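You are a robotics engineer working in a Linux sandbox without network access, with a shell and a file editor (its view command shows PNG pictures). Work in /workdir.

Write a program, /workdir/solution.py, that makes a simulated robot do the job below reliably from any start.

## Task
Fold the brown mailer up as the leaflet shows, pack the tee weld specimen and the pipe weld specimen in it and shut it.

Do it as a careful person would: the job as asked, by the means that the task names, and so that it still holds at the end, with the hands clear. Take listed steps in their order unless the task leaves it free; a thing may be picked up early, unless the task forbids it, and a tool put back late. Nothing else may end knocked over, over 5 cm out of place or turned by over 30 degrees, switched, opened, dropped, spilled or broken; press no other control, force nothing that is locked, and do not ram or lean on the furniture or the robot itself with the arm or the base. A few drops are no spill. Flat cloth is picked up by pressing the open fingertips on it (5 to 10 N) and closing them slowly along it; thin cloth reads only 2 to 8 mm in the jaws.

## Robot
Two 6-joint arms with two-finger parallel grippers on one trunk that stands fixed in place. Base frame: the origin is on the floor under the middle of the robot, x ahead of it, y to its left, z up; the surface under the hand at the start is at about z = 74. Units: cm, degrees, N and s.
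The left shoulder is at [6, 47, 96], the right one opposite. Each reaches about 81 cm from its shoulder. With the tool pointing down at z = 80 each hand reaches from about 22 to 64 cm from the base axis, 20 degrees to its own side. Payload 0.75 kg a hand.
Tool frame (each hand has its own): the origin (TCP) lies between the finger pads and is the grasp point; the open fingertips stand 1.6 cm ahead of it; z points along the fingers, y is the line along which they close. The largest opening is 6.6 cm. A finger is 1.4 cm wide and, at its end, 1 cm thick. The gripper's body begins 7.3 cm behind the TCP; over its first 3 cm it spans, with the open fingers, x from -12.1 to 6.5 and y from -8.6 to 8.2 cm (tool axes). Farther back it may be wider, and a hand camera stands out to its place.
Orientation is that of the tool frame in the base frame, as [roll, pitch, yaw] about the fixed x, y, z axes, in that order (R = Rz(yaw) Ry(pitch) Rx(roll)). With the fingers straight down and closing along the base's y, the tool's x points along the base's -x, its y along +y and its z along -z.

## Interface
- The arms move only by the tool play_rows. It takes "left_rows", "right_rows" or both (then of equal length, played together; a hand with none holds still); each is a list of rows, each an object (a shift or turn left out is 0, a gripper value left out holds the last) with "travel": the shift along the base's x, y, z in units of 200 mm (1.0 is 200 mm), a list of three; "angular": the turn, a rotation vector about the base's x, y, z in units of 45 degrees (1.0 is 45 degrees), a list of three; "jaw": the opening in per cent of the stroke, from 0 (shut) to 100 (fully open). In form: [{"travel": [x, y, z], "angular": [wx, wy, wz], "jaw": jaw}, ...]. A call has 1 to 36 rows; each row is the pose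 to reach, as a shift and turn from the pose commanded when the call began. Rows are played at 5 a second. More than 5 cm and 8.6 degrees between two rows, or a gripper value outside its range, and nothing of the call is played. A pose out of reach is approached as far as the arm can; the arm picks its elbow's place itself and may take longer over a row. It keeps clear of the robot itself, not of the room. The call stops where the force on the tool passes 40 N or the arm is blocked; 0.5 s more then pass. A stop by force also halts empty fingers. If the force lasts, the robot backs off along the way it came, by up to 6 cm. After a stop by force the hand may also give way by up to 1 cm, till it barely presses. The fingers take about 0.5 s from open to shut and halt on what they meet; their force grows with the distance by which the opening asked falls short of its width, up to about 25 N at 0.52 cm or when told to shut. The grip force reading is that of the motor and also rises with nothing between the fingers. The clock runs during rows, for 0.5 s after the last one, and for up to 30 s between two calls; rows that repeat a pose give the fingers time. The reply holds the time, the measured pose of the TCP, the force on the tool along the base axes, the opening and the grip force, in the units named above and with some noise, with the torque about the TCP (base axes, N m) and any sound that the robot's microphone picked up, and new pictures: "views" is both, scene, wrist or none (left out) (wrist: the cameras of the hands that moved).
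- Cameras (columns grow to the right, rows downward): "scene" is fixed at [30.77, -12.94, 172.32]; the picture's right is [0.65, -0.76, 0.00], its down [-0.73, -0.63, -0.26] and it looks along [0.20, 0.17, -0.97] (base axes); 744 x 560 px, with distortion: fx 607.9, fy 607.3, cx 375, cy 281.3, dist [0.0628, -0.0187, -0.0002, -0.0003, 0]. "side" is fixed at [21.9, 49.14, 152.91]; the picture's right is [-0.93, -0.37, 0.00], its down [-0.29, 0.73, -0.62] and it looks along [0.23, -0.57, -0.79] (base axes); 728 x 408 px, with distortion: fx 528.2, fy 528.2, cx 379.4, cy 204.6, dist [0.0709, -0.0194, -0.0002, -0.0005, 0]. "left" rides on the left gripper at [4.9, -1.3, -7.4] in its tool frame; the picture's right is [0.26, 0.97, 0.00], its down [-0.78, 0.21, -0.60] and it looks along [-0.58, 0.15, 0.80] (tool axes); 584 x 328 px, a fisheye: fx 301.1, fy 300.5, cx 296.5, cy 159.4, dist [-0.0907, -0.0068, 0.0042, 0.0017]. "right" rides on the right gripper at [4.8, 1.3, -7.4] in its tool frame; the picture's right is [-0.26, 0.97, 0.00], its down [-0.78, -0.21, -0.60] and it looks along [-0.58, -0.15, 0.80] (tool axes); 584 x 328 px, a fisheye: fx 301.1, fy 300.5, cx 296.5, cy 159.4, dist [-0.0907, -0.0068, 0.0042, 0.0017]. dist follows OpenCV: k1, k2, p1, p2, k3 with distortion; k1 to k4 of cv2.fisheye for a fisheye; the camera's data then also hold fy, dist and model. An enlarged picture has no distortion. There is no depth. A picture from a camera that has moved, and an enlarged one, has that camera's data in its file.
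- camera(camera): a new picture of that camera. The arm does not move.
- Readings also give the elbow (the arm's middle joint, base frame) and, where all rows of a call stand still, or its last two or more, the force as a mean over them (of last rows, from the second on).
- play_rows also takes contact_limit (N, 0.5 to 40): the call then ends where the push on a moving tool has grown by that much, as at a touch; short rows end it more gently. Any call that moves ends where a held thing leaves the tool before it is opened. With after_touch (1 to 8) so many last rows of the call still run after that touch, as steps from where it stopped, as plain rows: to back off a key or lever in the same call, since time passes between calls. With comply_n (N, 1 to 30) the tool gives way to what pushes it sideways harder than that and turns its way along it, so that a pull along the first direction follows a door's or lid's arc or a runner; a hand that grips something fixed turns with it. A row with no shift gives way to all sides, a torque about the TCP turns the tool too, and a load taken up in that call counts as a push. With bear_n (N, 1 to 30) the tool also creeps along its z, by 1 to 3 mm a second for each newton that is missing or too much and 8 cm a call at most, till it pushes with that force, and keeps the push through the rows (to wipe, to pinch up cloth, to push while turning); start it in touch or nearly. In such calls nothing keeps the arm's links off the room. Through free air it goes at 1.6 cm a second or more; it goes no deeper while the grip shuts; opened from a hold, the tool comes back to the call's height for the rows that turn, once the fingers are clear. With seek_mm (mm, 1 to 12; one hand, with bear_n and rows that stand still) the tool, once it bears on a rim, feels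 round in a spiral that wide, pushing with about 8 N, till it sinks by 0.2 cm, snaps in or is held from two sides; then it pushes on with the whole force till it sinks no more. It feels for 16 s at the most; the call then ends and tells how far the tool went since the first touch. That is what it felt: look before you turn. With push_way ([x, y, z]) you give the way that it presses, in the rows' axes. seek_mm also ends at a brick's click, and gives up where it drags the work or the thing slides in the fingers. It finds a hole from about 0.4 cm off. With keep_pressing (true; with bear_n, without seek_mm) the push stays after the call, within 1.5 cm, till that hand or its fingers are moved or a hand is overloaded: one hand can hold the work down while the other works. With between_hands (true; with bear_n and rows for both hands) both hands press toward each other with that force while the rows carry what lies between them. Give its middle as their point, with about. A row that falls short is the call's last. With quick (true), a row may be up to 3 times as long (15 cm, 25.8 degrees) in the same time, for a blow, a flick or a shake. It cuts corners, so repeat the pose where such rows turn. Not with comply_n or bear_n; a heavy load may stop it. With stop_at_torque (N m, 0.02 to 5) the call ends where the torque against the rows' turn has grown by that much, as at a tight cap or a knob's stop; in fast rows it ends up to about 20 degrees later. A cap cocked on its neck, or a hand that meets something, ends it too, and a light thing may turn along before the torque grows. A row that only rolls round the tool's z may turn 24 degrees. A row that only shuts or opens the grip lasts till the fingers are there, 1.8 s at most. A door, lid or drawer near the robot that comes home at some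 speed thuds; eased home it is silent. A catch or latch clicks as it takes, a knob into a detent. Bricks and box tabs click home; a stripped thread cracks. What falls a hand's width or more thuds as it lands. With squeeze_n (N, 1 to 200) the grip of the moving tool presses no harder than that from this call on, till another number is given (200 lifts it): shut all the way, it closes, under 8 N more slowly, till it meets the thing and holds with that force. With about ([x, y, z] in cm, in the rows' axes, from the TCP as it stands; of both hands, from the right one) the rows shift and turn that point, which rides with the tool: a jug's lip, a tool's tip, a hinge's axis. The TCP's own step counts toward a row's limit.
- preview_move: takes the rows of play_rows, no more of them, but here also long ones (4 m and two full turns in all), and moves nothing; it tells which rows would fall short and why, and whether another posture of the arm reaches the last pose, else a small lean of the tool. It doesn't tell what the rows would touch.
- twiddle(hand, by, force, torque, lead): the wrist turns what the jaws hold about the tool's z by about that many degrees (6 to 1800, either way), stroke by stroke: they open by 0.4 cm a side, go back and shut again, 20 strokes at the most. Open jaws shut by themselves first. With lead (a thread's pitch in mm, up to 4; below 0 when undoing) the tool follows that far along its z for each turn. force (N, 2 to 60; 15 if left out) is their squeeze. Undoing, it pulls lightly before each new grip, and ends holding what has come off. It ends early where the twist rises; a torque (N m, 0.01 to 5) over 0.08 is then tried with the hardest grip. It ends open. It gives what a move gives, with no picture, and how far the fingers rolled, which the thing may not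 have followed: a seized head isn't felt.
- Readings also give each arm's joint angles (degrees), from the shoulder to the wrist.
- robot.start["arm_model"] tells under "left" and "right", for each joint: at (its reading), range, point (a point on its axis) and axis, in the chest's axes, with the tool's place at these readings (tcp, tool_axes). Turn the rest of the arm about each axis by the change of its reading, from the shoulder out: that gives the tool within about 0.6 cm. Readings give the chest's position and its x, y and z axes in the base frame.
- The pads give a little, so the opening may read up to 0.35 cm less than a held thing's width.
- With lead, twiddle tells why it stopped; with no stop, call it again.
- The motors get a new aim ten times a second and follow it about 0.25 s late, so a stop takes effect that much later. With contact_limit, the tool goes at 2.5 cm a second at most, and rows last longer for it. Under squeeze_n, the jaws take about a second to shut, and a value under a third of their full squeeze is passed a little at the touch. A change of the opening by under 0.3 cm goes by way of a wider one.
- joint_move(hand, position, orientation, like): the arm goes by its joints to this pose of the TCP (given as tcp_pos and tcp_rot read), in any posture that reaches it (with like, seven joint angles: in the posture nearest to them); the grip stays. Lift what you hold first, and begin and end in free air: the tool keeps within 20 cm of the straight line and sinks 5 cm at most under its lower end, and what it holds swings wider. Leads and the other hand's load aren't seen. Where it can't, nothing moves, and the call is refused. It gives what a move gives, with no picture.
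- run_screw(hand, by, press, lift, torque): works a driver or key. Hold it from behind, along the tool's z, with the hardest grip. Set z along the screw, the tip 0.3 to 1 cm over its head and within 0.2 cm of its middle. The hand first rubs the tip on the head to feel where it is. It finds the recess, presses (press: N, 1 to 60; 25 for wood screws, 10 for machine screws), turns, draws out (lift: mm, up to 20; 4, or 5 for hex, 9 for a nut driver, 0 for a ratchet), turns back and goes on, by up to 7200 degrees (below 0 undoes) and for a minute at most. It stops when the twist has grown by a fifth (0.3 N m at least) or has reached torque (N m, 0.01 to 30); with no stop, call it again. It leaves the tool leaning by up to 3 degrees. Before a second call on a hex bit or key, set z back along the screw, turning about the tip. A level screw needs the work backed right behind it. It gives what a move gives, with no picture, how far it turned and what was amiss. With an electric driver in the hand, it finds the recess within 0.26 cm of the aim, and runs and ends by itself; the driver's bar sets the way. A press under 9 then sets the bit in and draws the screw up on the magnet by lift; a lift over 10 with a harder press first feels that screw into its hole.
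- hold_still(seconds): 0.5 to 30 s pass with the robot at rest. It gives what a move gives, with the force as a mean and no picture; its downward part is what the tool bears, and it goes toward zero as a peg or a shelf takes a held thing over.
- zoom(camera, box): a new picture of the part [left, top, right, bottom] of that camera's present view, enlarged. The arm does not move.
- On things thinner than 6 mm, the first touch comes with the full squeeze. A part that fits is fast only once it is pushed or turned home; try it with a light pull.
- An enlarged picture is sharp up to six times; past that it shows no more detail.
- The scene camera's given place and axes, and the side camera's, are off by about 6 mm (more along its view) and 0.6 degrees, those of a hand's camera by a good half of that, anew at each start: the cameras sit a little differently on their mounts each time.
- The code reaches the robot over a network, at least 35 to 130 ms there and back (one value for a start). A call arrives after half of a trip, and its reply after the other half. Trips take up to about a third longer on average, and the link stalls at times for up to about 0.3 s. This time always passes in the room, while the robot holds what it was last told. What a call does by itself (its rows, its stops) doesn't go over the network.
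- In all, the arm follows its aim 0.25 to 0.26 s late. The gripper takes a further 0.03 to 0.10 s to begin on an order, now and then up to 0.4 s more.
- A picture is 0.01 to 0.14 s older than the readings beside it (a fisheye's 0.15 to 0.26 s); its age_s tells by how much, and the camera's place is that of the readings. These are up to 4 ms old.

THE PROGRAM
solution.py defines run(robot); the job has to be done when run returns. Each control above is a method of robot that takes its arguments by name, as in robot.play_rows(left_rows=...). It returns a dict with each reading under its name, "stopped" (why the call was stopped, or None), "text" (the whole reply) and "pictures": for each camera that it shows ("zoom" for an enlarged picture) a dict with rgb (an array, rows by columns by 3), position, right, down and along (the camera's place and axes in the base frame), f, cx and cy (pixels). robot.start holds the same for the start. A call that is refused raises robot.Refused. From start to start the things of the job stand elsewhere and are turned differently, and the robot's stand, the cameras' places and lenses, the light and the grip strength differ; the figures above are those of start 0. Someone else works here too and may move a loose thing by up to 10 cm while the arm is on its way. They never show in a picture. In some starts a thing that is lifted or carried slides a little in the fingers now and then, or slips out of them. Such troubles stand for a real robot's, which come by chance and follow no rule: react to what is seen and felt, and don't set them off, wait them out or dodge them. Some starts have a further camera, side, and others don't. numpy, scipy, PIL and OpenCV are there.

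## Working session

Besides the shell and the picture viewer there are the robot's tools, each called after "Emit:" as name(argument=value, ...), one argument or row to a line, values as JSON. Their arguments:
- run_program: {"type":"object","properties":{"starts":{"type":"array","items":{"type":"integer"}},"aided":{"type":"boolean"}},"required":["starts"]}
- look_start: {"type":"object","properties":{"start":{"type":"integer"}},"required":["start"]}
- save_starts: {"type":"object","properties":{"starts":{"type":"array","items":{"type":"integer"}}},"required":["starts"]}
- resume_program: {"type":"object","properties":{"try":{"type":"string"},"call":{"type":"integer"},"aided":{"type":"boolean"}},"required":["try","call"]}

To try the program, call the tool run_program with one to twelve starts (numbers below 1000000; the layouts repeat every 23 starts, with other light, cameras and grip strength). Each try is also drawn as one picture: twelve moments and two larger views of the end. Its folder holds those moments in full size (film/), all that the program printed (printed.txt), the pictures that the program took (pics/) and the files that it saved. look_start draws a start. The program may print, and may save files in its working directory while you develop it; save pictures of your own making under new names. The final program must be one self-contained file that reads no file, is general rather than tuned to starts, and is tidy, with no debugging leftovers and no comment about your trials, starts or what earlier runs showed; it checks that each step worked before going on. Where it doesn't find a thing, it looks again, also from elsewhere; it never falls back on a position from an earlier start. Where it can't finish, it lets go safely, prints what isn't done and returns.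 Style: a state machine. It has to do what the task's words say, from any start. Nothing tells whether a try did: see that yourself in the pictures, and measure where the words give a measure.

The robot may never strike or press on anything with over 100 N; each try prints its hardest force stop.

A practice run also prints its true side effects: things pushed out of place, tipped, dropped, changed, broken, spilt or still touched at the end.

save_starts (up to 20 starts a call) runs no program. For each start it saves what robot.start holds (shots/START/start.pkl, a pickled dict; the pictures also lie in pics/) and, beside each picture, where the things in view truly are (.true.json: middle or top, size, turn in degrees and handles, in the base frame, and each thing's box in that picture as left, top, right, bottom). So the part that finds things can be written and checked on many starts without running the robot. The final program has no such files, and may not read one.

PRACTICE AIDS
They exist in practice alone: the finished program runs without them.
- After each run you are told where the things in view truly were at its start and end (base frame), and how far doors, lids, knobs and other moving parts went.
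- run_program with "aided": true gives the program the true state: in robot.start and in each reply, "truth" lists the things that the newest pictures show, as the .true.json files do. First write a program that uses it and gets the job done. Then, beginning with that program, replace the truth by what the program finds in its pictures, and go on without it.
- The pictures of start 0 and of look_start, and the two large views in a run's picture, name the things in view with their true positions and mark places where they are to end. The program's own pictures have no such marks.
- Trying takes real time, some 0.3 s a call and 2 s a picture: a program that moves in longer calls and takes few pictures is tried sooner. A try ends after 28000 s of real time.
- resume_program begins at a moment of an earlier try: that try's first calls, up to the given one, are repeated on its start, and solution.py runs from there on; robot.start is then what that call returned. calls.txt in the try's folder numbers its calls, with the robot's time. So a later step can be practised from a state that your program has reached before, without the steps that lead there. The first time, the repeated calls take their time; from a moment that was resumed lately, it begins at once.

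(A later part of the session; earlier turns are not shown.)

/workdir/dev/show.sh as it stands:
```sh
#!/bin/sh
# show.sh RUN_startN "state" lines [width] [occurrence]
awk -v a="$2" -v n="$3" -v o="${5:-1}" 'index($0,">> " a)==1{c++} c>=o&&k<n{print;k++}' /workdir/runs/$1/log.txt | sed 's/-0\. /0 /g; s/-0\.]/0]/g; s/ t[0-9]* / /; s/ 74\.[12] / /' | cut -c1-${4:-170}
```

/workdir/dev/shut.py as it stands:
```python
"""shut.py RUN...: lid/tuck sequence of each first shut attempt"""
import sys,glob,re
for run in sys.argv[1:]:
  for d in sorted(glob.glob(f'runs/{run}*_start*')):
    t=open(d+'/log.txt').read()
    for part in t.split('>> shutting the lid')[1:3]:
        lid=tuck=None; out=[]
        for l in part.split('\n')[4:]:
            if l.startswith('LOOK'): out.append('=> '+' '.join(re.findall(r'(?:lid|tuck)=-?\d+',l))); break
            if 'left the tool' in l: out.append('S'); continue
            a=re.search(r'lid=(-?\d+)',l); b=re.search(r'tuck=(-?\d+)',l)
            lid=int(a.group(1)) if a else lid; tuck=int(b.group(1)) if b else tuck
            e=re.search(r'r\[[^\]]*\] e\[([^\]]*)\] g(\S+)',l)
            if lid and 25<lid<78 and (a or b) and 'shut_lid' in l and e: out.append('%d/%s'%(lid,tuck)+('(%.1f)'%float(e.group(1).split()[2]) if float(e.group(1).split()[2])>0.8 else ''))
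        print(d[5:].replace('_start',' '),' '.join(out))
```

```bash
cd /workdir && cat src/arm.py
```

```text
# ---------------------------------------------------------------- arms
# A hand's pose is (tip, R): the point between the fingers' ends and the tool's axes, both as they truly are.

JOINTS = [0, 1, 3, 4, 5, 6]
HOME = vec(55, 20, 75, 0, 85, 55)
TIP = 1.6
OPEN = 6.6
DOWN = np.diag([-1.0, 1.0, -1.0])


class Trouble(Exception):
    """A step could not be carried out as planned."""


def one_row(a, b):
    """The pose b, or as much of the way from a to it as a row may go."""
    turn = rotvec(b[1] @ a[1].T)
    share = 1 / max(1, np.linalg.norm(b[0] - a[0]) / 4.6, np.degrees(np.linalg.norm(turn)) / 8.3)
    return a[0] + share * (b[0] - a[0]), rot_of(share * turn) @ a[1]


class Arm:
    """Kinematics of one arm, with the errors of its readings and of its servos."""

    def __init__(self, name, start):
        self.name = name
        self.side = 1 if name == 'left' else -1
        model = start['arm_model'][name]
        origin, axes = vec(*start['chest position']), np.array(start['chest axes'], float).T
        self.axes = np.array([unit(axes @ model['axis'][j]) for j in JOINTS])
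        self.points = np.array([origin + axes @ model['point'][j] for j in JOINTS])
        self.q0 = vec(*model['at'])[JOINTS]
        self.low, self.high = np.array(model['range'], float)[JOINTS].T
        u, _, vt = np.linalg.svd(axes @ np.array(model['tool_axes'], float).T)
        self.R0 = u @ vt
        self.tip0 = origin + axes @ model['tcp'] + TIP * self.R0[:, 2]
        self.offset = np.zeros(6)                   # true minus read joint angles
        self.mount = np.zeros(6)                    # error of the hand camera's place, tool axes
        self.way = np.zeros(6)                      # the way each joint last turned
        self.trim = np.zeros(6)                     # what the servo model leaves over, here and now
        self.jaw = OPEN
        self.take(start)
        self.order = self.read
        self.rest_here()

    def take(self, reply):
        R = from_euler(reply[self.name + '_tcp_rot'])
        self.read = (vec(*reply[self.name + '_tcp_pos']) + TIP * R[:, 2], R)
        self.q = vec(*reply[self.name + '_joint angles'])[JOINTS]
        self.gap = reply[self.name + '_finger_gap']

    def rest_here(self):
        self.aim_q = self.q + self.offset
        self.aim = self.pose()

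    def chain(self, q):
        """Tip, tool axes, and each joint's axis and a point on it."""
        R, t = EYE, np.zeros(3)
        axes, points = np.empty((6, 3)), np.empty((6, 3))
        for j in range(6):
            axes[j], points[j] = R @ self.axes[j], R @ self.points[j] + t
            R = R @ rot(self.axes[j], q[j] - self.q0[j])
            t = points[j] - R @ self.points[j]
        return R @ self.tip0 + t, R @ self.R0, axes, points

    def correction(self, q, offset):
        """The rigid move (R, t) that takes a read place of the hand to the true one."""
        p0, R0 = self.chain(q)[:2]
        p1, R1 = self.chain(q + offset)[:2]
        D = R1 @ R0.T
        return D, p1 - D @ p0

    def pose(self):
        D, t = self.correction(self.q, self.offset)
        return D @ self.read[0] + t, D @ self.read[1]

    def solve(self, tip, R, seed=None, margin=1.0):
        """True joint angles for a pose, or None where it is out of reach."""
        q = (self.aim_q if seed is None else seed).copy()
        for _ in range(40):
            p, Rq, axes, points = self.chain(q)
            error = np.r_[tip - p, 15 * rotvec(R @ Rq.T)]
            if np.abs(error).max() < 0.003:
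                if seed is HOME:
                    q[3:] = wrap(q[3:] if q[4] > 0 else q[3:] * (1, -1, 1) + (180, 0, 180))
                    return self.solve(tip, R, q, margin)
                read = q - self.offset
                ok = np.all(read > self.low + margin) and np.all(read < self.high - margin) and read[2] > 20
                return q if ok else None
            J = np.r_[np.cross(axes, p - points).T, 15 * axes.T]
            step = np.degrees(np.linalg.solve(J.T @ J + 0.05 * np.eye(6), J.T @ error))
            q += step * min(1, 20 / np.abs(step).max())
        return None

    def weight(self, q):
        """Rough torque of the arm's own weight about each joint, N m."""
        p, R, axes, points = self.chain(q)
        masses = ((0.8, (points[1] + points[2]) / 2, 1), (0.45, (points[2] + points[3]) / 2, 2),
                  (0.4, (points[3] + points[4]) / 2, 3), (0.7, p + R @ vec(-1, 0, -11.6), 5))
        torque = np.zeros(6)
        for m, centre, last in masses:
            n = last + 1
            torque[:n] += (axes[:n] * np.cross(centre - points[:n], -0.098 * m * Z)).sum(1)
        return torque

    def order_for(self, q, way):
        """The pose to command so that the joints truly come to rest at q."""
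        load = self.weight(q)
        sag = vec(0, 0.43, 0, 0, 0, 0) + vec(0, 0.09, 0.17, 0.15, 0.3, 0) * load
        friction = vec(0.1, 0.03, 0, 0.05, 0.1, 0.12) + vec(0, 0.1, 0.11, 0.2, 0.2, 0) * np.abs(load)
        return self.chain(q - self.offset - sag + friction * way + self.trim)[:2]

    def softness(self, q):
        """How readily the hand gives way upward: 1 with the arm reaching well out, less near the shoulder."""
        p, _, axes, points = self.chain(q)
        return np.clip(np.sum(np.cross(axes, p - points)[1:3, 2] ** 2) / 3000, 0.55, 1)

    def error(self):
        return self.pose()[0] - self.aim[0]

    def between(self, a, b, f):
        """The stop a share f along a leg: the tip goes straight and the wrist's joints turn evenly."""
        tip, jaw, q = (a[i] + f * (b[i] - a[i]) for i in (0, 2, 3))
        for _ in range(12):
            p, R, axes, points = self.chain(q)
            error = tip - p
            if np.abs(error).max() < 0.003:
                return tip, R, jaw, q
            q[:3] += np.clip(np.degrees(np.linalg.solve(np.cross(axes[:3], p - points[:3]).T, error)), -10, 10)
        raise Trouble('the %s hand cannot pass %s' % (self.name, np.round(tip, 1)))


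class Body:
    """Both arms and the cameras."""

    def __init__(self, robot):
        self.robot = robot
        self.reply = robot.start
        self.arms = {h: Arm(h, robot.start) for h in HANDS}
        self.left, self.right = self.arms['left'], self.arms['right']
        self.clicks = 0
        self.moved = []                             # the arms that moved last

    def take(self, reply):
        self.reply = reply
        self.clicks += 'click' in reply['text']
        for arm in self.arms.values():
            arm.take(reply)
        return reply

    def send(self, arm, q):
        """Sends an arm to joint angles; this also fixes the commanded pose anew."""
        arm.trim[:] = 0
        p, R = arm.order = arm.order_for(q, arm.way)
        arm.aim_q, arm.aim = q, arm.chain(q)[:2]
        self.take(self.robot.joint_move(
            hand=arm.name, position=(p - TIP * R[:, 2]).tolist(), like=np.insert(q - arm.offset, 2, 0).tolist(),
            orientation=Rotation.from_matrix(R).as_euler('xyz', degrees=True).tolist()))

    def recover(self, arm):
        """After a stop, tells an arm to stay where it is."""
        arm.way = np.zeros(6)
        try:
            self.send(arm, arm.q + arm.offset)
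        except self.robot.Refused:
            arm.order = arm.read
            arm.rest_here()

    def jump(self, arm, tip, R):
        """Goes by the joints to a pose in free air."""
        q = arm.solve(tip, R, HOME)
        if q is None:
            raise Trouble('the %s hand cannot reach its place' % arm.name)
        arm.way = np.sign(q - arm.aim_q)
        self.send(arm, q)
        if self.reply['stopped']:
            self.recover(arm)
            raise Trouble('the %s arm was stopped on its way' % arm.name)

    def plan(self, paths, speed=None):
        """The stops (tip, R, jaw, joints) along waypoints (tip, R, jaw), in which None keeps the last value.

        paths: arm -> waypoints. Without a speed it is a move through free air, on which the wrist may unwind.
        """
        keys = {}
        for arm, path in paths.items():
            keys[arm] = [(*arm.aim, arm.jaw, arm.aim_q)]
            for point in path:
                last = keys[arm][-1]
                tip, R, jaw = (old if new is None else new for new, old in zip((*point, None, None), last[:3]))
                q = arm.solve(tip, R, last[3] if speed else HOME)
                if q is None:
                    raise Trouble('the %s hand cannot reach %s' % (arm.name, np.round(tip, 1)))
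                keys[arm].append((tip, R, jaw, q))
        speed = speed or 16.0
        stops = {arm: [] for arm in keys}
        for i in range(1, max(len(k) for k in keys.values())):
            ends = {arm: [k[min(j, len(k) - 1)] for j in (i - 1, i)] for arm, k in keys.items()}
            need = 1
            for arm, (a, b) in ends.items():
                axes = [arm.chain(a[3] + f * (b[3] - a[3]))[1] for f in np.linspace(0, 1, 7)]
                turn = 6 * max(np.degrees(np.linalg.norm(rotvec(B @ A.T))) for A, B in zip(axes, axes[1:]))
                need = max(need, np.linalg.norm(b[0] - a[0]) / (speed / 5), abs(b[2] - a[2]) / (speed / 4),
                           turn / min(speed / 2, 7.0), np.abs(b[3] - a[3]).max() / 9)
            n = int(np.ceil(need - 1e-6))
            for arm, (a, b) in ends.items():
                stops[arm] += [arm.between(a, b, (k + 1) / n) for k in range(n)]
        return stops

    def move(self, paths, speed=None, hold=0, **options):
        return self.follow(self.plan(paths, speed), hold, **options)

    def go(self, arm, *path, **options):
        return self.move({arm: path}, **options)

    def follow(self, stops, hold=0, **options):
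        steps, count = {}, max(map(len, stops.values())) + hold
        for arm, row in stops.items():
            if np.linalg.norm(row[-1][0] - arm.aim[0]) > 12:
                arm.trim[:] = 0
            order, way, turned, steps[arm] = arm.order, arm.way, arm.aim_q, []
            for tip, R, jaw, q in row + row[-1:] * (count - len(row)):
                moved = np.abs(q - turned) > 0.05
                way, turned = np.where(moved, np.sign(q - turned), way), np.where(moved, q, turned)
                order = one_row(order, arm.order_for(q, way))
                steps[arm].append((order, jaw, (tip, R), q, way))
        return self.play(steps, **options)

    def creep(self, arm, shift, rows):
        """Shifts a hand slowly and evenly, taking up the joints' friction on the way."""
        (tip, R), q0, way0 = arm.aim, arm.aim_q, arm.way
        q = arm.solve(tip + shift, R)
        if q is None:
            raise Trouble('the %s hand cannot reach %s' % (arm.name, np.round(tip + shift, 1)))
        way = np.where(np.abs(q - q0) > 0.05, np.sign(q - q0), way0)
        return self.play({arm: [(arm.order_for(q0 + f * (q - q0), way0 + f * (way - way0)), arm.jaw,
                                 (tip + f * shift, R), q0 + f * (q - q0), way) for f in np.linspace(0, 1, rows + 1)[1:]]})

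    def play(self, steps, carrying=False, **options):
        """Plays the steps. Card that slides in the fingers stops a call; that matters only when carrying."""
        count, done, slips, self.moved = len(next(iter(steps.values()))), 0, 0, list(steps)
        while done < count:
            size = int(np.ceil((count - done) / np.ceil((count - done) / 36)))
            rows = {}
            for arm, part in steps.items():
                p0, R0 = arm.order
                rows[arm.name + '_rows'] = [
                    dict(travel=((p - TIP * R[:, 2] - p0 + TIP * R0[:, 2]) / 20).tolist(),
                         angular=(np.degrees(rotvec(R @ R0.T)) / 45).tolist(),
                         jaw=float(np.clip(100 * jaw / OPEN, 0, 100))) for (p, R), jaw, *_ in part[done:done + size]]
            reply = self.take(self.robot.play_rows(**rows, **options))
            stopped = reply['stopped']
            row = re.search(r'row (\d+)', stopped or '')
            done += min(int(row.group(1)), size) if row else size
            for arm, part in steps.items():
                arm.order, arm.jaw, arm.aim, arm.aim_q, arm.way = part[done - 1]
            if stopped or 'out of reach' in reply['text']:
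                slid = 'left the tool' in (stopped or '')
                for arm in steps if slid else self.arms.values():
                    self.recover(arm)
                slips += 1
                if carrying or slips > 4 or not slid:
                    raise Trouble(stopped or 'a pose was out of reach')
                done -= 1
        return self.reply

    def settle(self, *arms, within=0.12):
        """In free air, corrects what the servos fall short of their aim."""
        self.wait()
        for _ in range(3):
            steps = {}
            for arm in arms:
                q = arm.solve(*arm.pose(), margin=-5)
                if q is None or np.linalg.norm(arm.error()) < within:
                    continue
                short = np.clip(arm.aim_q - q, -0.7, 0.7)
                short[np.abs(short) < 0.06] = 0
                arm.trim += 0.8 * short
                way = np.where(short != 0, np.sign(short), arm.way)
                steps[arm] = [(arm.order_for(arm.aim_q, way), arm.jaw, arm.aim, arm.aim_q, way)] * 3
            if not steps:
                break
            self.play(steps)

    def wait(self, seconds=0.5):
        self.take(self.robot.hold_still(seconds=seconds))

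    def picture(self, camera):
        return self.robot.camera(camera=camera)['pictures'][camera]
```

```bash
cd /workdir && python3 dev/shut.py 075; python3 dev/shut.py 069; cat dev/over.py; cat dev/mk2.py
```

```text
075 139 28/106 38/114 47/116 S S 55/102 58/102(0.9) 69/76 76/64 53/55 => lid=52 tuck=57
075 139 56/90 63/93 66/93 73/87 75/75 75/64 77/64 53/56 => lid=52 tuck=59
075 143 28/116 44/116 48/116 58/116 68/113 68/103 68/100 70/100 => lid=87 tuck=90
075 202 27/103 30/116 S 49/109 S 55/102 65/106 71/102 71/99 73/99 75/98 => lid=91 tuck=97
075 204 28/103 37/113 45/115 51/112 59/112 69/109 67/101 70/99 => lid=92 tuck=94
075 209 37/125(0.9) 43/125 53/127(0.9) 62/129 62/110 68/103 => lid=87 tuck=89
075 215 27/104 29/116 44/116 S S 57/116 62/108 S 71/104 69/101 72/101 74/99 => lid=91 tuck=86
075 231 26/104 37/113 42/115 49/115 58/114 67/114 67/102 68/100 => lid=86 tuck=96
075 232 30/116 45/116 48/116 S 59/116 70/113 67/101 71/99 => lid=87 tuck=90
075 249 29/113 S S 47/113 54/113 64/113 70/109 70/98 75/98 => lid=92 tuck=94
075 29 28/107 36/115 S 52/104 54/104 59/104(1.0) 68/81 76/62 53/55 => lid=52 tuck=54
075 29 56/91 61/96 65/94 73/88 74/74 76/62 53/55 => lid=52 tuck=56
075 4 26/105 28/118 S 42/127 44/127 56/127 66/124 66/103 70/100 => lid=86 tuck=90
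075 6 27/105 30/116 S 52/116 52/109 S 64/100 72/102 69/99 72/99 76/97 => lid=92 tuck=90
069 137 27/117 40/124 S 46/124 57/122 65/118 65/102 69/102 => lid=86 tuck=90
069 138 26/102 28/117 S 40/126 45/126 57/126 65/118 65/102 70/102 => lid=90 tuck=87
069 140 26/106 28/116 46/116 49/116 59/116 70/114 67/102 71/102 => lid=91 tuck=87
069 141 26/106 27/119 38/125 46/130 56/126 64/126 62/111 70/101 => lid=86 tuck=90
069 142 29/116 S 47/110 52/116 63/105 70/103 68/103 71/100 => lid=92 tuck=96
069 144 26/104 30/117 42/126 46/126 57/126 66/119 66/102 72/102 72/100 => lid=92 tuck=85
069 145 27/103 29/117 40/128 45/125 54/125 64/122 64/105 69/105 71/103 => lid=87 tuck=90
069 146 26/107 31/116 47/116 S 49/116 59/116 70/106 70/103 73/101 => lid=92 tuck=85
069 147 28/105 31/116 42/124 S 52/124 59/124 66/121 66/101 71/101 => lid=92 tuck=85
069 148 35/116 46/116 48/116 58/116 69/108 69/103 72/100 => lid=91 tuck=97


import pickle, traceback, sys, time, base64, zlib
np.set_printoptions(precision=2, suppress=True, linewidth=190)
LOG = open('log.txt', 'w')
def log(*a):
    LOG.write(' '.join(str(x) for x in a).replace('np.float64', '') + '\n'); LOG.flush()
SHORT = {'front wall': 'front', 'back wall': 'back', 'lid': 'lid', 'tuck flap': 'tuck'}
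for _n, _s in (('right', 'R'), ('left', 'L')):
    SHORT.update({_n + ' front ear': 'fear' + _s, _n + ' back ear': 'bear' + _s, _n + ' lid wing': 'wing' + _s,
                  _n + ' outer wall': 'outer' + _s, _n + ' wall top': 'top' + _s, _n + ' inner wall': 'inner' + _s})
def truth(reply):
    out = {}
    for t in reply.get('truth', []):
        n = t['name'].replace('brown mailer', '').strip()
        if t['name'] == 'brown mailer': out['box'] = (*t['centre'], t['yaw'], t['tilt'])
        elif n in SHORT and 'now' in t: out[SHORT[n]] = t['now']
        elif 'specimen' in n: out[n.split()[0]] = (*t['centre'], t['yaw'], t['tilt'])
    return out
LATEST = {}; TAG = ['']; MOCKED = lambda: 'MOCK' in globals()
SKIP = {'play', 'follow', 'move', 'go', 'f', 'take', 'wait', 'sweep', 'travel', 'rise', '<dictcomp>', '<listcomp>', '<lambda>'}
def caller():
    f = sys._getframe(2); via = ''
    while f.f_code.co_name in SKIP:
        via = f.f_code.co_name if f.f_code.co_name in ('wait', 'sweep', 'travel', 'rise') else via
        f = f.f_back
    return f.f_code.co_name + ('.' + via if via else '')
class Spy:
    def __init__(self, robot): self.r = robot; self.n = 0; self.start = robot.start; self.Refused = robot.Refused; self.shown = {}; self.pending = None; LATEST.update(truth(robot.start))
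    def __getattr__(self, k):
        def f(**a):
            try: out = getattr(self.r, k)(**a)
            except self.Refused as e:
                log('!! refused', k, str(e)[:200]); raise
            self.n += 1; LATEST.update(truth(out)); self.clock = out.get('clock', 0)
            if out.get('stopped') or 'out of reach' in out.get('text', ''): log('!! #%d' % self.n, str(out.get('stopped'))[:90], [l[:90] for l in out['text'].split('\n') if 'reach' in l])
            if 'force on the tool' in str(out.get('stopped')): log('   TEXT', ' / '.join(l for l in out['text'].split('\n') if 'stopped' in l or 'force' in l or 'torque' in l)[:900])
            for l in out.get('text', '').split('\n'):
                if not MOCKED() and any(w in l.lower() for w in ('click', 'thud', 'heard')): log('   sound #%d' % self.n, l[:100])
            return out
        return f
    def changes(self):
        o = ''
        for k, v in LATEST.items():
            old = self.shown.get(k)
            if isinstance(v, tuple):
                if old is None or np.abs((vec(*v) - old) * (5, 5, 5, 0.7, 0.7)).max() > 1.2: o += ' %s(%.1f %.1f %.1f %.0f %.0f)' % (k, *v); self.shown[k] = v
            elif abs(v - (old or 0)) > 1.5: o += ' %s=%.0f' % (k, v); self.shown[k] = v
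        return o
class Stop(Exception): pass
class DevJob(Job):
    gauge = None
    def note(self, arms):
        name = caller()
        if not self.box or name == 'settle': return
        o = '%s #%d t%.0f ' % (name, self.robot.n, self.reply['clock'])
        for arm in arms:
            F = np.linalg.norm(self.reply.get(arm.name + '_ft_force', 0))
            o += '%s%s e%s g%.1f %s' % (arm.name[0], self.box.local(arm.pose()[0]).round(1), (arm.error() @ self.box.R).round(1), arm.gap, 'F%.0f ' % F if F > 18 else '')
        for arm in self.arms.values():
            F = vec(*self.reply.get(arm.name + '_ft_force', (0, 0, 0)))
            if arm not in arms and np.linalg.norm(F) > 16: o += '(%s F%s e%s) ' % (arm.name[0], (F @ self.box.R).round(0), (arm.error() @ self.box.R).round(1))
        log(' ', re.sub(r' +', ' ', o).replace('[ ', '[').replace(' ]', ']') + '|' + self.robot.changes())
    def play(self, steps, **k):
        if MOCKED() and self.box: MOCK.boxes[MOCK.n + 1] = copy.deepcopy(self.box)
        try: return super().play(steps, **k)
        finally: self.note(steps)
    def to_gauge(self, t):
        g = self.gauge; p = g[0] @ vec(*t[:3]) + g[1]
        return p[0], p[1], t[3] + g[2]
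    def calibrate(self):
        super().calibrate()
        if 'box' in LATEST:
            t = LATEST['box']; d = self.box.yaw - t[3]; D = rot(Z, d)
            self.gauge = (D, self.box.origin - D @ vec(t[0], t[1], 74), d)
        log('cal', [a.offset.round(1) for a in self.arms.values()], self.box.origin, round(self.box.yaw, 1), LATEST.get('box'))
    def survey(self):
        super().survey()
        if MOCKED(): self.table = Table(colours(View(self.robot.start['pictures']['scene'])), self.box); self.table.bare = table_grid(1.0, (28, 60), (-50, 50)).reshape(-1, 3); self.table.barred = []; self.table.flat.y = self.table.work.y = -6 if self.box.yaw < -150 else 0
        log('table flat', self.table.flat.origin, 'leaflet', len(self.table.leaflet), self.table.leaflet[:, 0].min(initial=99), 'in way', self.in_the_way())
    def grip_for(self, item):
        out = super().grip_for(item); log('   grip', item.name, out[0].name, 'tilt', out[3], 'width', out[4])
        if MOCKED(): MOCK.width = out[4]
        return out
    def check_grip(self, *a):
        if not MOCKED(): super().check_grip(*a)
    def keep(self, kind, views, **more):
        def lean(v): return {k: x for k, x in v.__dict__.items() if k not in ('light', 'brown')}
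        t = {k: self.to_gauge(v) + (v[2], v[4]) if isinstance(v, tuple) and self.gauge else v for k, v in LATEST.items()}
        pickle.dump(dict(views=[lean(v) for v in views], truth=t, box=self.box and self.box.__dict__, **more), open('%s%03d.pkl' % (kind, self.robot.n), 'wb'))
    def look(self, loose=(), others=()):
        if MOCKED(): MOCK.box = copy.deepcopy(self.box)
        global see_box
        real, rec = see_box, []
        def spy(views, guesses, loose, firm):
            out = (copy.deepcopy(guesses[0]), 1.0) if MOCKED() else real(views, guesses, loose, firm); rec.append(round(float(out[1]), 2))
            if len(rec) % 2 and not MOCKED(): self.keep('look', views, guesses=[g.__dict__ for g in guesses], loose=loose, firm=firm)
            return out
        see_box = spy
        try: super().look(loose, others)
        finally: see_box = real
        b = self.box; o = 'LOOK #%d q%s (%.1f %.1f %.0f) ' % (self.robot.n, rec, b.x, b.y, b.yaw) + ' '.join('%s=%.0f' % (k, b.angles[k]) for k in loose)
        if self.gauge and not MOCKED():
            t = self.to_gauge(LATEST['box']); e = vec(b.x - t[0], b.y - t[1], wrap(b.yaw - t[2]))
            o += ' | err' + (' %s' % e if np.abs(e * (1, 1, 0.2)).max() > 0.25 else '') + ''.join(' %s%+.0f' % (k, b.angles[k] - LATEST.get(k, 0)) for k in CREASES[1:] if abs(b.angles[k] - LATEST.get(k, 0)) > (12 if k[:3] in ('top', 'inn') else 4.5))
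        log(o)
    def hand_view(self, arm):
        v = super().hand_view(arm)
        if not MOCKED(): self.keep('hand', [v], caller=caller(), items={k: i.__dict__ for k, i in self.items.items()})
        return v
    def find_items(self, names):
        if MOCKED():
            for n in names: self.items.setdefault(n, Item(n, *self.to_gauge(LATEST[n])))
            return
        super().find_items(names); log('ITEMS #%d' % self.robot.n, *[self.item_error(self.items[n]) for n in names])
    def close_look(self, arm, item):
        if MOCKED(): return item
        seen = super().close_look(arm, item); log('CLOSE #%d' % self.robot.n, self.item_error(seen) if seen else 'err(9 9 9) none'); return seen
    def look_inside(self, arm):
        tip = arm.aim[0]
        if MOCKED():
            self.travel({arm: (self.at(1, 0, -2, 10), self.box.R @ tool(270, LEAN, 90), OPEN)}); n = TAG[0].split()[2]; self.items[n] = Item(n, *tip[:2]); return [n]
        out = super().look_inside(arm); log('INSIDE #%d' % self.robot.n, *[self.item_error(self.items[n]) for n in out])
        if self.gauge:
            for n in SPECIMENS:
                t = Item(n, *self.to_gauge(LATEST[n]))
                if self.on_floor(t) and n not in out: log('!! missed inside', n)
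        return out
    def item_error(self, i):
        t = self.to_gauge(LATEST[i.name]) if self.gauge else (i.x, i.y, i.yaw)
        return '%s(%.1f %.1f %.0f) m%.2f err(%.1f %.1f %.0f)' % (i.name, i.x, i.y, i.yaw, i.merit, i.x - t[0], i.y - t[1], wrap(i.yaw - t[2]) if i.name == 'tee' else 0)
    def attempt(self, state):
        if STOP and state.name.startswith(STOP): raise Stop()
        TAG[0] = state.name; self.save(state.name)
        log('>>', state.name, '#%d t%.0f' % (self.robot.n, self.reply['clock']))
        def act():
            try: state.act()
            except (Trouble, self.robot.Refused) as e:
                log('!! trouble:', str(e)[:100], '@', [f.name for f in traceback.extract_tb(sys.exc_info()[2]) if f.name not in SKIP][1:]); raise
        super().attempt(state._replace(act=act))
        if state.reached and not state.reached(): log('!! not reached:', state.name)
    def save(self, name):
        def pack(v):
            if isinstance(v, (View, Box, Arm, Item, Table)): return ('OBJ', type(v).__name__, {k: pack(x) for k, x in v.__dict__.items() if k not in ('rgb', 'light', 'brown')})
            return {k: pack(x) for k, x in v.items()} if type(v) is dict else v
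        d = {k: pack(v) for k, v in self.__dict__.items() if k not in ('robot', 'reply', 'left', 'right', 'moved')}
        pickle.dump((self.robot.n, name, d), open('state%03d.pkl' % self.robot.n, 'wb'))
    def states(self):
        states = super().states()
        if self.__dict__.get('begin'):
            i = [s.name for s in states].index(self.begin)
            states = [s._replace(reached=lambda: True) if k < i and i > 8 else s for k, s in enumerate(states)]
        return states
def unpack(v):
    if isinstance(v, tuple) and len(v) == 3 and isinstance(v[0], str) and v[0] == 'OBJ':
        o = object.__new__(globals()[v[1]]); o.__dict__ = unpack(v[2]); return o
    return {k: unpack(x) for k, x in v.items()} if type(v) is dict else v

def run(robot):
    robot = Spy(robot)
    try:
        if RESUME:
            robot.n, name, d = pickle.loads(zlib.decompress(base64.b64decode(RESUME)))
            job = DevJob.__new__(DevJob); job.__dict__.update(unpack(d)); job.robot = robot; job.reply = dict(clock=0)
            job.left, job.right = job.arms['left'], job.arms['right']; job.begin = name if name != 'sliding' else job.to_do[0]
            if job.table: job.table.__dict__.setdefault('middle', Box(35.5, 0, SQUARE))
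            if MOCKED():
                for h, a in job.arms.items(): a.offset = a.offset * 0; a.aim_q = a.solve(*a.aim); MOCK.q[h] = a.aim_q; MOCK.cmd[h] = a.order = a.aim; MOCK.jaw[h] = a.jaw
                MOCK.n = robot.n
            job.__dict__.setdefault('moved', []); job.__dict__.setdefault('troubled', False); job.__dict__.setdefault('clicked', set()); job.firm.add('floor')
            exec(HACK)
            if SYNC:
                job.take(robot.start); job.withdraw() if [job.recover(a) for a in job.arms.values()] else 0; job.look(SYNC.split(','))
        else:
            job = DevJob(robot)
        job.work(); robot.hold_still(seconds=30); robot.camera(camera='scene'); log('== DONE t%.0f' % job.reply['clock'], {k: LATEST.get(k) for k in ('lid', 'tuck', 'front', 'back')})
    except Stop:
        log('== stop t%.0f' % job.reply['clock'])
    except (Trouble, robot.Refused) as e:
        log('== GAVE UP', e, job.to_do[0]); job.withdraw()
    except Exception:
        log('== CRASH', traceback.format_exc()[-900:])
"""mk2.py [final] [true] [stop=STATE] [resume=RUNDIR:CALL] -> solution.py"""
import sys,glob,base64,zlib,ast,os
os.chdir('/workdir'); o=dict((a.split('=',1)+[1])[:2] for a in sys.argv[1:])
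s=''.join(open(f'src/{p}.py').read() for p in 'geo arm see cali room fit items hands folds pack states'.split())
if 'final' not in o:
    res=''
    if 'resume' in o:
        r,n=o['resume'].split(':'); d=sorted(glob.glob(f'runs/{r}'))[0]; res=base64.b64encode(zlib.compress(open(f'{d}/state{int(n):03d}.pkl','rb').read())).decode()
    s+=f'\n\nRESUME={res!r}\nSTOP={o.get("stop","")!r}\nSYNC={o.get("sync","")!r}\nHACK={o.get("hack","")!r}\n'+open('dev/over.py').read()
ast.parse(s); open('solution.py','w').write(s)
```

```bash
cd /workdir && dev/show.sh 075_start29 "shutting the lid" 45 190; cat runs/076_start139/calls.txt | tail -32 | cut -c1-220
```

```text
>> shutting the lid #462 t1053
  shut_lid.travel #463 l[-14.5 7.2 5.6] e[-0.2 -0.1 0.3] g0.0 r[-3.9 3.5 23.4] e[0.1 -0.1 0.] g0.0 |
  shut_lid #464 l[-7.4 7.3 4.4] e[-0.1 0. 0.1] g0.0 r[-4.1 3.6 20.9] e[-0.1 0 0.1] g0.0 |
  shut_lid #467 l[-7.3 6.2 4.3] e[0. 0.2 0.] g0.0 F18 r[-4. 2.4 19.4] e[0 0.1 0.1] g0.0 F20 |
  shut_lid #468 r[-4. 1.4 18.8] e[0 0.3 0.2] g0.8 (l F[6. 13. -8.] e[0. 0.2 0.1]) | tuck=54 lid=6
  shut_lid #469 r[-4. 0.9 17.5] e[0. 0.2 0.3] g3.7 | tuck=70 lid=12
  shut_lid #470 r[-4. 1.4 15.7] e[-0.1 0.2 0.4] g6.6 | tuck=89 lid=18
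  shut_lid #471 r[-4. 0.5 13.4] e[-0.3 -0.1 0.3] g6.2 | tuck=107 lid=28
  shut_lid #472 r[-4.1 -0.8 11.4] e[-0.6 -0.6 0.4] g4.3 | tuck=115 lid=36
!! #473 stopped in row 2 (right hand): the held thing left the tool; the commanded pose is now the []
  shut_lid #475 r[-4.4 -2. 10.3] e[-0.8 -1. 0.2] g3.2 | box(37.5 0.8 -88 0) tee(36.2 -2.3 75.1 -88 0) pipe(36.6 4.2 75.1 46 0) tuck=104 lid=52
  shut_lid #476 r[-4.4 -2.1 10.1] e[-0.6 -0.7 0.5] g3.1 | lid=54
  shut_lid #477 r[-4.5 -2.5 9.5] e[-0.7 -0.5 1.] g3.1 | lid=59
  shut_lid #478 r[-4.8 -2.5 9.1] e[-1. -0.2 1.7] g3.5 |
  shut_lid #479 r[-4.5 -3.3 8.2] e[-0.5 -0.2 0.7] g4.0 | tuck=81 lid=68
  shut_lid #480 r[-4.3 -3.6 7.9] e[-0.3 -0.1 0.2] g4.2 | tuck=62 lid=76
  shut_lid #481 r[-4.1 -4.2 7.5] e[-0.1 0.6 0.5] g6.6 F18 | box(37.3 0.7 -86 0) tee(36.1 -2.4 75.1 -86 0) pipe(36.3 4.1 75.1 48 0)
  shut_lid #482 r[-4.2 -4.4 6.3] e[-0.2 0.5 0.7] g6.5 | tuck=46 lid=85
  shut_lid #483 r[-4.5 -4.3 6.] e[-0.5 0.5 1.5] g6.5 | box(37.4 1.1 -86 0) tee(36.2 -2.1 75.1 -86 0) pipe(36.4 4.6 75.1 48 0) tuck=40 lid=87 front=91
  shut_lid #485 r[-4.9 -3.7 6.2] e[-0.9 -0.6 0.9] g3.1 | box(37.7 1.5 -86 0) tee(36.3 -1.7 75.1 -84 0) pipe(36.5 5.0 75.1 49 0) tuck=53
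  shut_lid #486 r[-4.7 -3.9 6.] e[-0.7 -0.1 0.9] g4.5 | tuck=50
  shut_lid #487 r[-4.3 -3.9 6.8] e[-0.3 -0.1 0.2] g4.5 | lid=80
  shut_lid #488 r[-4.2 -3.9 14.5] e[-0.2 -0.1 -0.1] g4.5 l[-18.2 8.3 7.3] e[-0.2 0.3 -0.7] g0.0 | tuck=55 lid=53
  look.travel #489 r[21.9 -4.6 19.2] e[-0.1 0 0.2] g6.4 l[-22.3 -4.2 18.6] e[-0.3 0.3 -0.4] g6.6 |
LOOK #493 q[0.55] (37.9 1.0 -86) lid=52 tuck=54 | err
!! not reached: shutting the lid
>> shutting the lid #493 t1117
  shut_lid.travel #494 l[-14.7 7.3 4.7] e[-0.4 0.2 -0.7] g0.0 r[-4.2 -4.3 16.4] e[-0.2 -0.3 0.1] g6.4 |
  shut_lid #495 l[-7.6 7.2 3.8] e[-0.3 0.1 -0.6] g0.0 r[-4.3 -4.3 13.8] e[-0.3 -0.3 0] g6.4 |
  shut_lid #500 l[-7.4 6.1 4.2] e[-0.1 0.1 -0.1] g0.0 r[-4.1 -2.9 12.4] e[-0.1 0. -0.1] g6.4 |
  shut_lid #501 r[-4.2 -1.3 11.1] e[-0.7 -1.1 0.1] g4.3 (l F[5. 15. -9.] e[-0.5 0.7 0.]) | box(38.7 1.5 -83 0) tee(37.5 -1.8 75.1 -82 0) pipe(37.3 5.0 75.1 52 0) tuck=91 lid=56 back=89
  shut_lid #502 r[-4.1 -1.6 10.2] e[-0.5 -0.6 0.1] g3.2 (l F[4. 13. -10.] e[-0.6 0.9 0.]) | box(39.0 1.5 -82 0) tee(37.8 -1.8 75.1 -80 0) tuck=96 lid=61
  shut_lid #503 r[-4.3 -1.9 9.7] e[-0.5 -0.6 0.2] g3.2 | tuck=94 lid=65
  shut_lid #504 r[-4.3 -2.5 8.6] e[-0.4 -0.6 0.2] g3.2 | tuck=88 lid=73
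  shut_lid #505 r[-4.4 -3. 7.7] e[-0.5 -0.7 0.3] g3.2 | pipe(37.7 5.1 75.1 53 0) tuck=82 lid=78
  shut_lid #506 r[-4. -3.2 7.7] e[0 -0.1 0.2] g4.0 | pipe(37.5 4.8 75.1 54 0) tuck=74 lid=74
  shut_lid #507 r[-4.1 -3.4 7.8] e[-0.1 0.1 0.2] g4.2 | tuck=62 lid=76 back=90
  shut_lid #508 r[-4. -4.4 7.4] e[0. 0.4 0.4] g6.6 F20 | box(38.3 1.3 -78 0) tee(37.4 -2.1 75.1 -77 0) pipe(36.7 4.7 75.1 56 0)
  shut_lid #509 r[-4. -4.5 6.2] e[0 0.4 0.6] g6.5 | tuck=51 lid=86
  shut_lid #510 r[-4.4 -4.2 6.] e[-0.4 0.6 1.5] g6.5 | box(38.6 1.8 -79 0) tee(37.7 -1.6 75.1 -78 0) pipe(37.0 5.2 75.1 56 0) tuck=46
  shut_lid #512 r[-4.8 -3.7 6.2] e[-0.8 -0.6 0.9] g3.1 F19 | box(38.9 2.2 -80 0) tee(37.7 -1.3 75.1 -77 0) pipe(37.1 5.6 75.1 55 0) tuck=52
  shut_lid #513 r[-4.6 -3.7 6.] e[-0.6 0. 0.9] g4.6 |
  shut_lid #514 r[-4.2 -3.9 6.8] e[-0.2 -0.1 0.2] g4.6 | lid=80
  shut_lid #515 r[-4. -4. 14.6] e[0 -0.2 0] g4.5 l[-18.1 8. 8.1] e[-0.1 0. 0.1] g0.0 | tuck=55 lid=53
  look.travel #516 r[21.6 -6.1 19.2] e[-0.1 -0.1 0.2] g6.4 l[-22.5 -2.6 18.6] e[-0.3 0.3 -0.4] g6.6 |
480 1095.1 s play_rows
481 1097.2 s play_rows
482 1100.3 s play_rows
483 1101.7 s hold_still
484 1101.8 s camera
485 1102.0 s camera
486 1102.1 s zoom
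487 1105.2 s play_rows
488 1106.8 s play_rows
489 1108.0 s hold_still
490 1109.2 s play_rows
491 1110.5 s play_rows
492 1111.8 s play_rows
493 1116.1 s play_rows
494 1121.7 s play_rows
495 1123.9 s play_rows
496 1126.0 s play_rows
497 1127.1 s play_rows
498 1128.1 s play_rows
499 1129.0 s play_rows
500 1144.6 s hold_still
501 1147.9 s play_rows
502 1148.9 s play_rows
503 1150.4 s play_rows
504 1153.2 s play_rows
505 1156.2 s play_rows
506 1157.5 s hold_still
507 1157.7 s camera
508 1157.9 s camera
509 1158.1 s zoom
510 1194.2 s hold_still
511 1194.4 s camera
```

```bash
cd /workdir && cat dev/shut.py; for d in runs/069_start* runs/075_start* runs/066_start*; do echo $d $(grep -h "== " $d/log.txt | cut -c1-110); done
```

```text
"""shut.py RUN...: lid/tuck sequence of each first shut attempt"""
import sys,glob,re
for run in sys.argv[1:]:
  for d in sorted(glob.glob(f'runs/{run}*_start*')):
    t=open(d+'/log.txt').read()
    for part in t.split('>> shutting the lid')[1:3]:
        lid=tuck=None; out=[]
        for l in part.split('\n')[4:]:
            if l.startswith('LOOK'): out.append('=> '+' '.join(re.findall(r'(?:lid|tuck)=-?\d+',l))); break
            if 'left the tool' in l: out.append('S'); continue
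            a=re.search(r'lid=(-?\d+)',l); b=re.search(r'tuck=(-?\d+)',l)
            lid=int(a.group(1)) if a else lid; tuck=int(b.group(1)) if b else tuck
            e=re.search(r'r\[[^\]]*\] e\[([^\]]*)\] g(\S+)',l)
            if lid and 25<lid<78 and (a or b) and 'shut_lid' in l and e: out.append('%d/%s'%(lid,tuck)+('(%.1f)'%float(e.group(1).split()[2]) if float(e.group(1).split()[2])>0.8 else ''))
        print(d[5:].replace('_start',' '),' '.join(out))
runs/069_start137 == DONE t1124 {'lid': 91.3, 'tuck': 88.3, 'front': 89.1, 'back': 91.3}
runs/069_start138 == DONE t1011 {'lid': 91.6, 'tuck': 88.0, 'front': 89.3, 'back': 91.0}
runs/069_start139 == GAVE UP it did not work in 4 tries raising the front wall
runs/069_start140 == DONE t1054 {'lid': 91.4, 'tuck': 88.1, 'front': 89.1, 'back': 91.2}
runs/069_start141 == DONE t1083 {'lid': 91.3, 'tuck': 88.2, 'front': 89.1, 'back': 91.3}
runs/069_start142 == DONE t1013 {'lid': 91.4, 'tuck': 88.1, 'front': 89.2, 'back': 91.2}
runs/069_start143 == GAVE UP it did not work in 3 tries calibrating
runs/069_start144 == DONE t1118 {'lid': 91.6, 'tuck': 88.0, 'front': 89.2, 'back': 91.1}
runs/069_start145 == DONE t1053 {'lid': 91.2, 'tuck': 88.3, 'front': 89.1, 'back': 91.3}
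runs/069_start146 == DONE t1244 {'lid': 91.6, 'tuck': 87.9, 'front': 89.3, 'back': 91.1}
runs/069_start147 == DONE t1029 {'lid': 91.5, 'tuck': 88.1, 'front': 89.3, 'back': 91.1}
runs/069_start148 == DONE t1097 {'lid': 91.3, 'tuck': 88.2, 'front': 89.1, 'back': 91.3}
runs/075_start139 == GAVE UP it did not work in 5 tries shutting the lid
runs/075_start143 == DONE t1186 {'lid': 91.4, 'tuck': 88.1, 'front': 89.1, 'back': 91.2}
runs/075_start202 == DONE t1214 {'lid': 91.4, 'tuck': 88.2, 'front': 89.2, 'back': 91.3}
runs/075_start204 == DONE t1082 {'lid': 91.5, 'tuck': 88.0, 'front': 89.2, 'back': 91.1}
runs/075_start209 == DONE t1078 {'lid': 91.3, 'tuck': 88.3, 'front': 89.1, 'back': 91.3}
runs/075_start215 == DONE t1178 {'lid': 91.5, 'tuck': 88.1, 'front': 89.2, 'back': 91.2}
runs/075_start231 == DONE t1136 {'lid': 91.4, 'tuck': 88.1, 'front': 89.2, 'back': 91.2}
runs/075_start232 == DONE t1130 {'lid': 91.5, 'tuck': 88.0, 'front': 89.1, 'back': 91.1}
runs/075_start249 == DONE t1194 {'lid': 91.5, 'tuck': 88.1, 'front': 89.2, 'back': 91.2}
runs/075_start29 == DONE t1348 {'lid': 93.7, 'tuck': 85.7, 'front': 91.3, 'back': 89.0}
runs/075_start4 == DONE t1059 {'lid': 91.3, 'tuck': 88.2, 'front': 89.1, 'back': 91.3}
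runs/075_start6 == DONE t1175 {'lid': 91.5, 'tuck': 88.1, 'front': 89.2, 'back': 91.2}
runs/066_start117 == DONE t1111 {'lid': 91.2, 'tuck': 88.4, 'front': 89.1, 'back': 91.3}
runs/066_start118 == DONE t1239 {'lid': 91.6, 'tuck': 87.9, 'front': 89.4, 'back': 91.0}
runs/066_start120 == DONE t1272 {'lid': 91.4, 'tuck': 88.2, 'front': 89.1, 'back': 91.3}
runs/066_start121 == GAVE UP it did not work in 6 tries packing the tee specimen
runs/066_start122 == DONE t1194 {'lid': 91.3, 'tuck': 88.2, 'front': 89.1, 'back': 91.3}
runs/066_start124 == DONE t1102 {'lid': 91.7, 'tuck': 87.8, 'front': 89.5, 'back': 91.0}
runs/066_start129 == DONE t1138 {'lid': 91.5, 'tuck': 88.0, 'front': 89.1, 'back': 91.1}
runs/066_start131 == DONE t1147 {'lid': 91.4, 'tuck': 88.1, 'front': 89.2, 'back': 91.2}
runs/066_start132 == DONE t1265 {'lid': 91.3, 'tuck': 88.2, 'front': 89.1, 'back': 91.3}
runs/066_start134 == GAVE UP it did not work in 5 tries locking the right side
runs/066_start135 == DONE t1226 {'lid': 91.8, 'tuck': 87.8, 'front': 89.1, 'back': 90.9}
runs/066_start136 == DONE t1253 {'lid': 91.5, 'tuck': 88.1, 'front': 89.1, 'back': 91.2}
```

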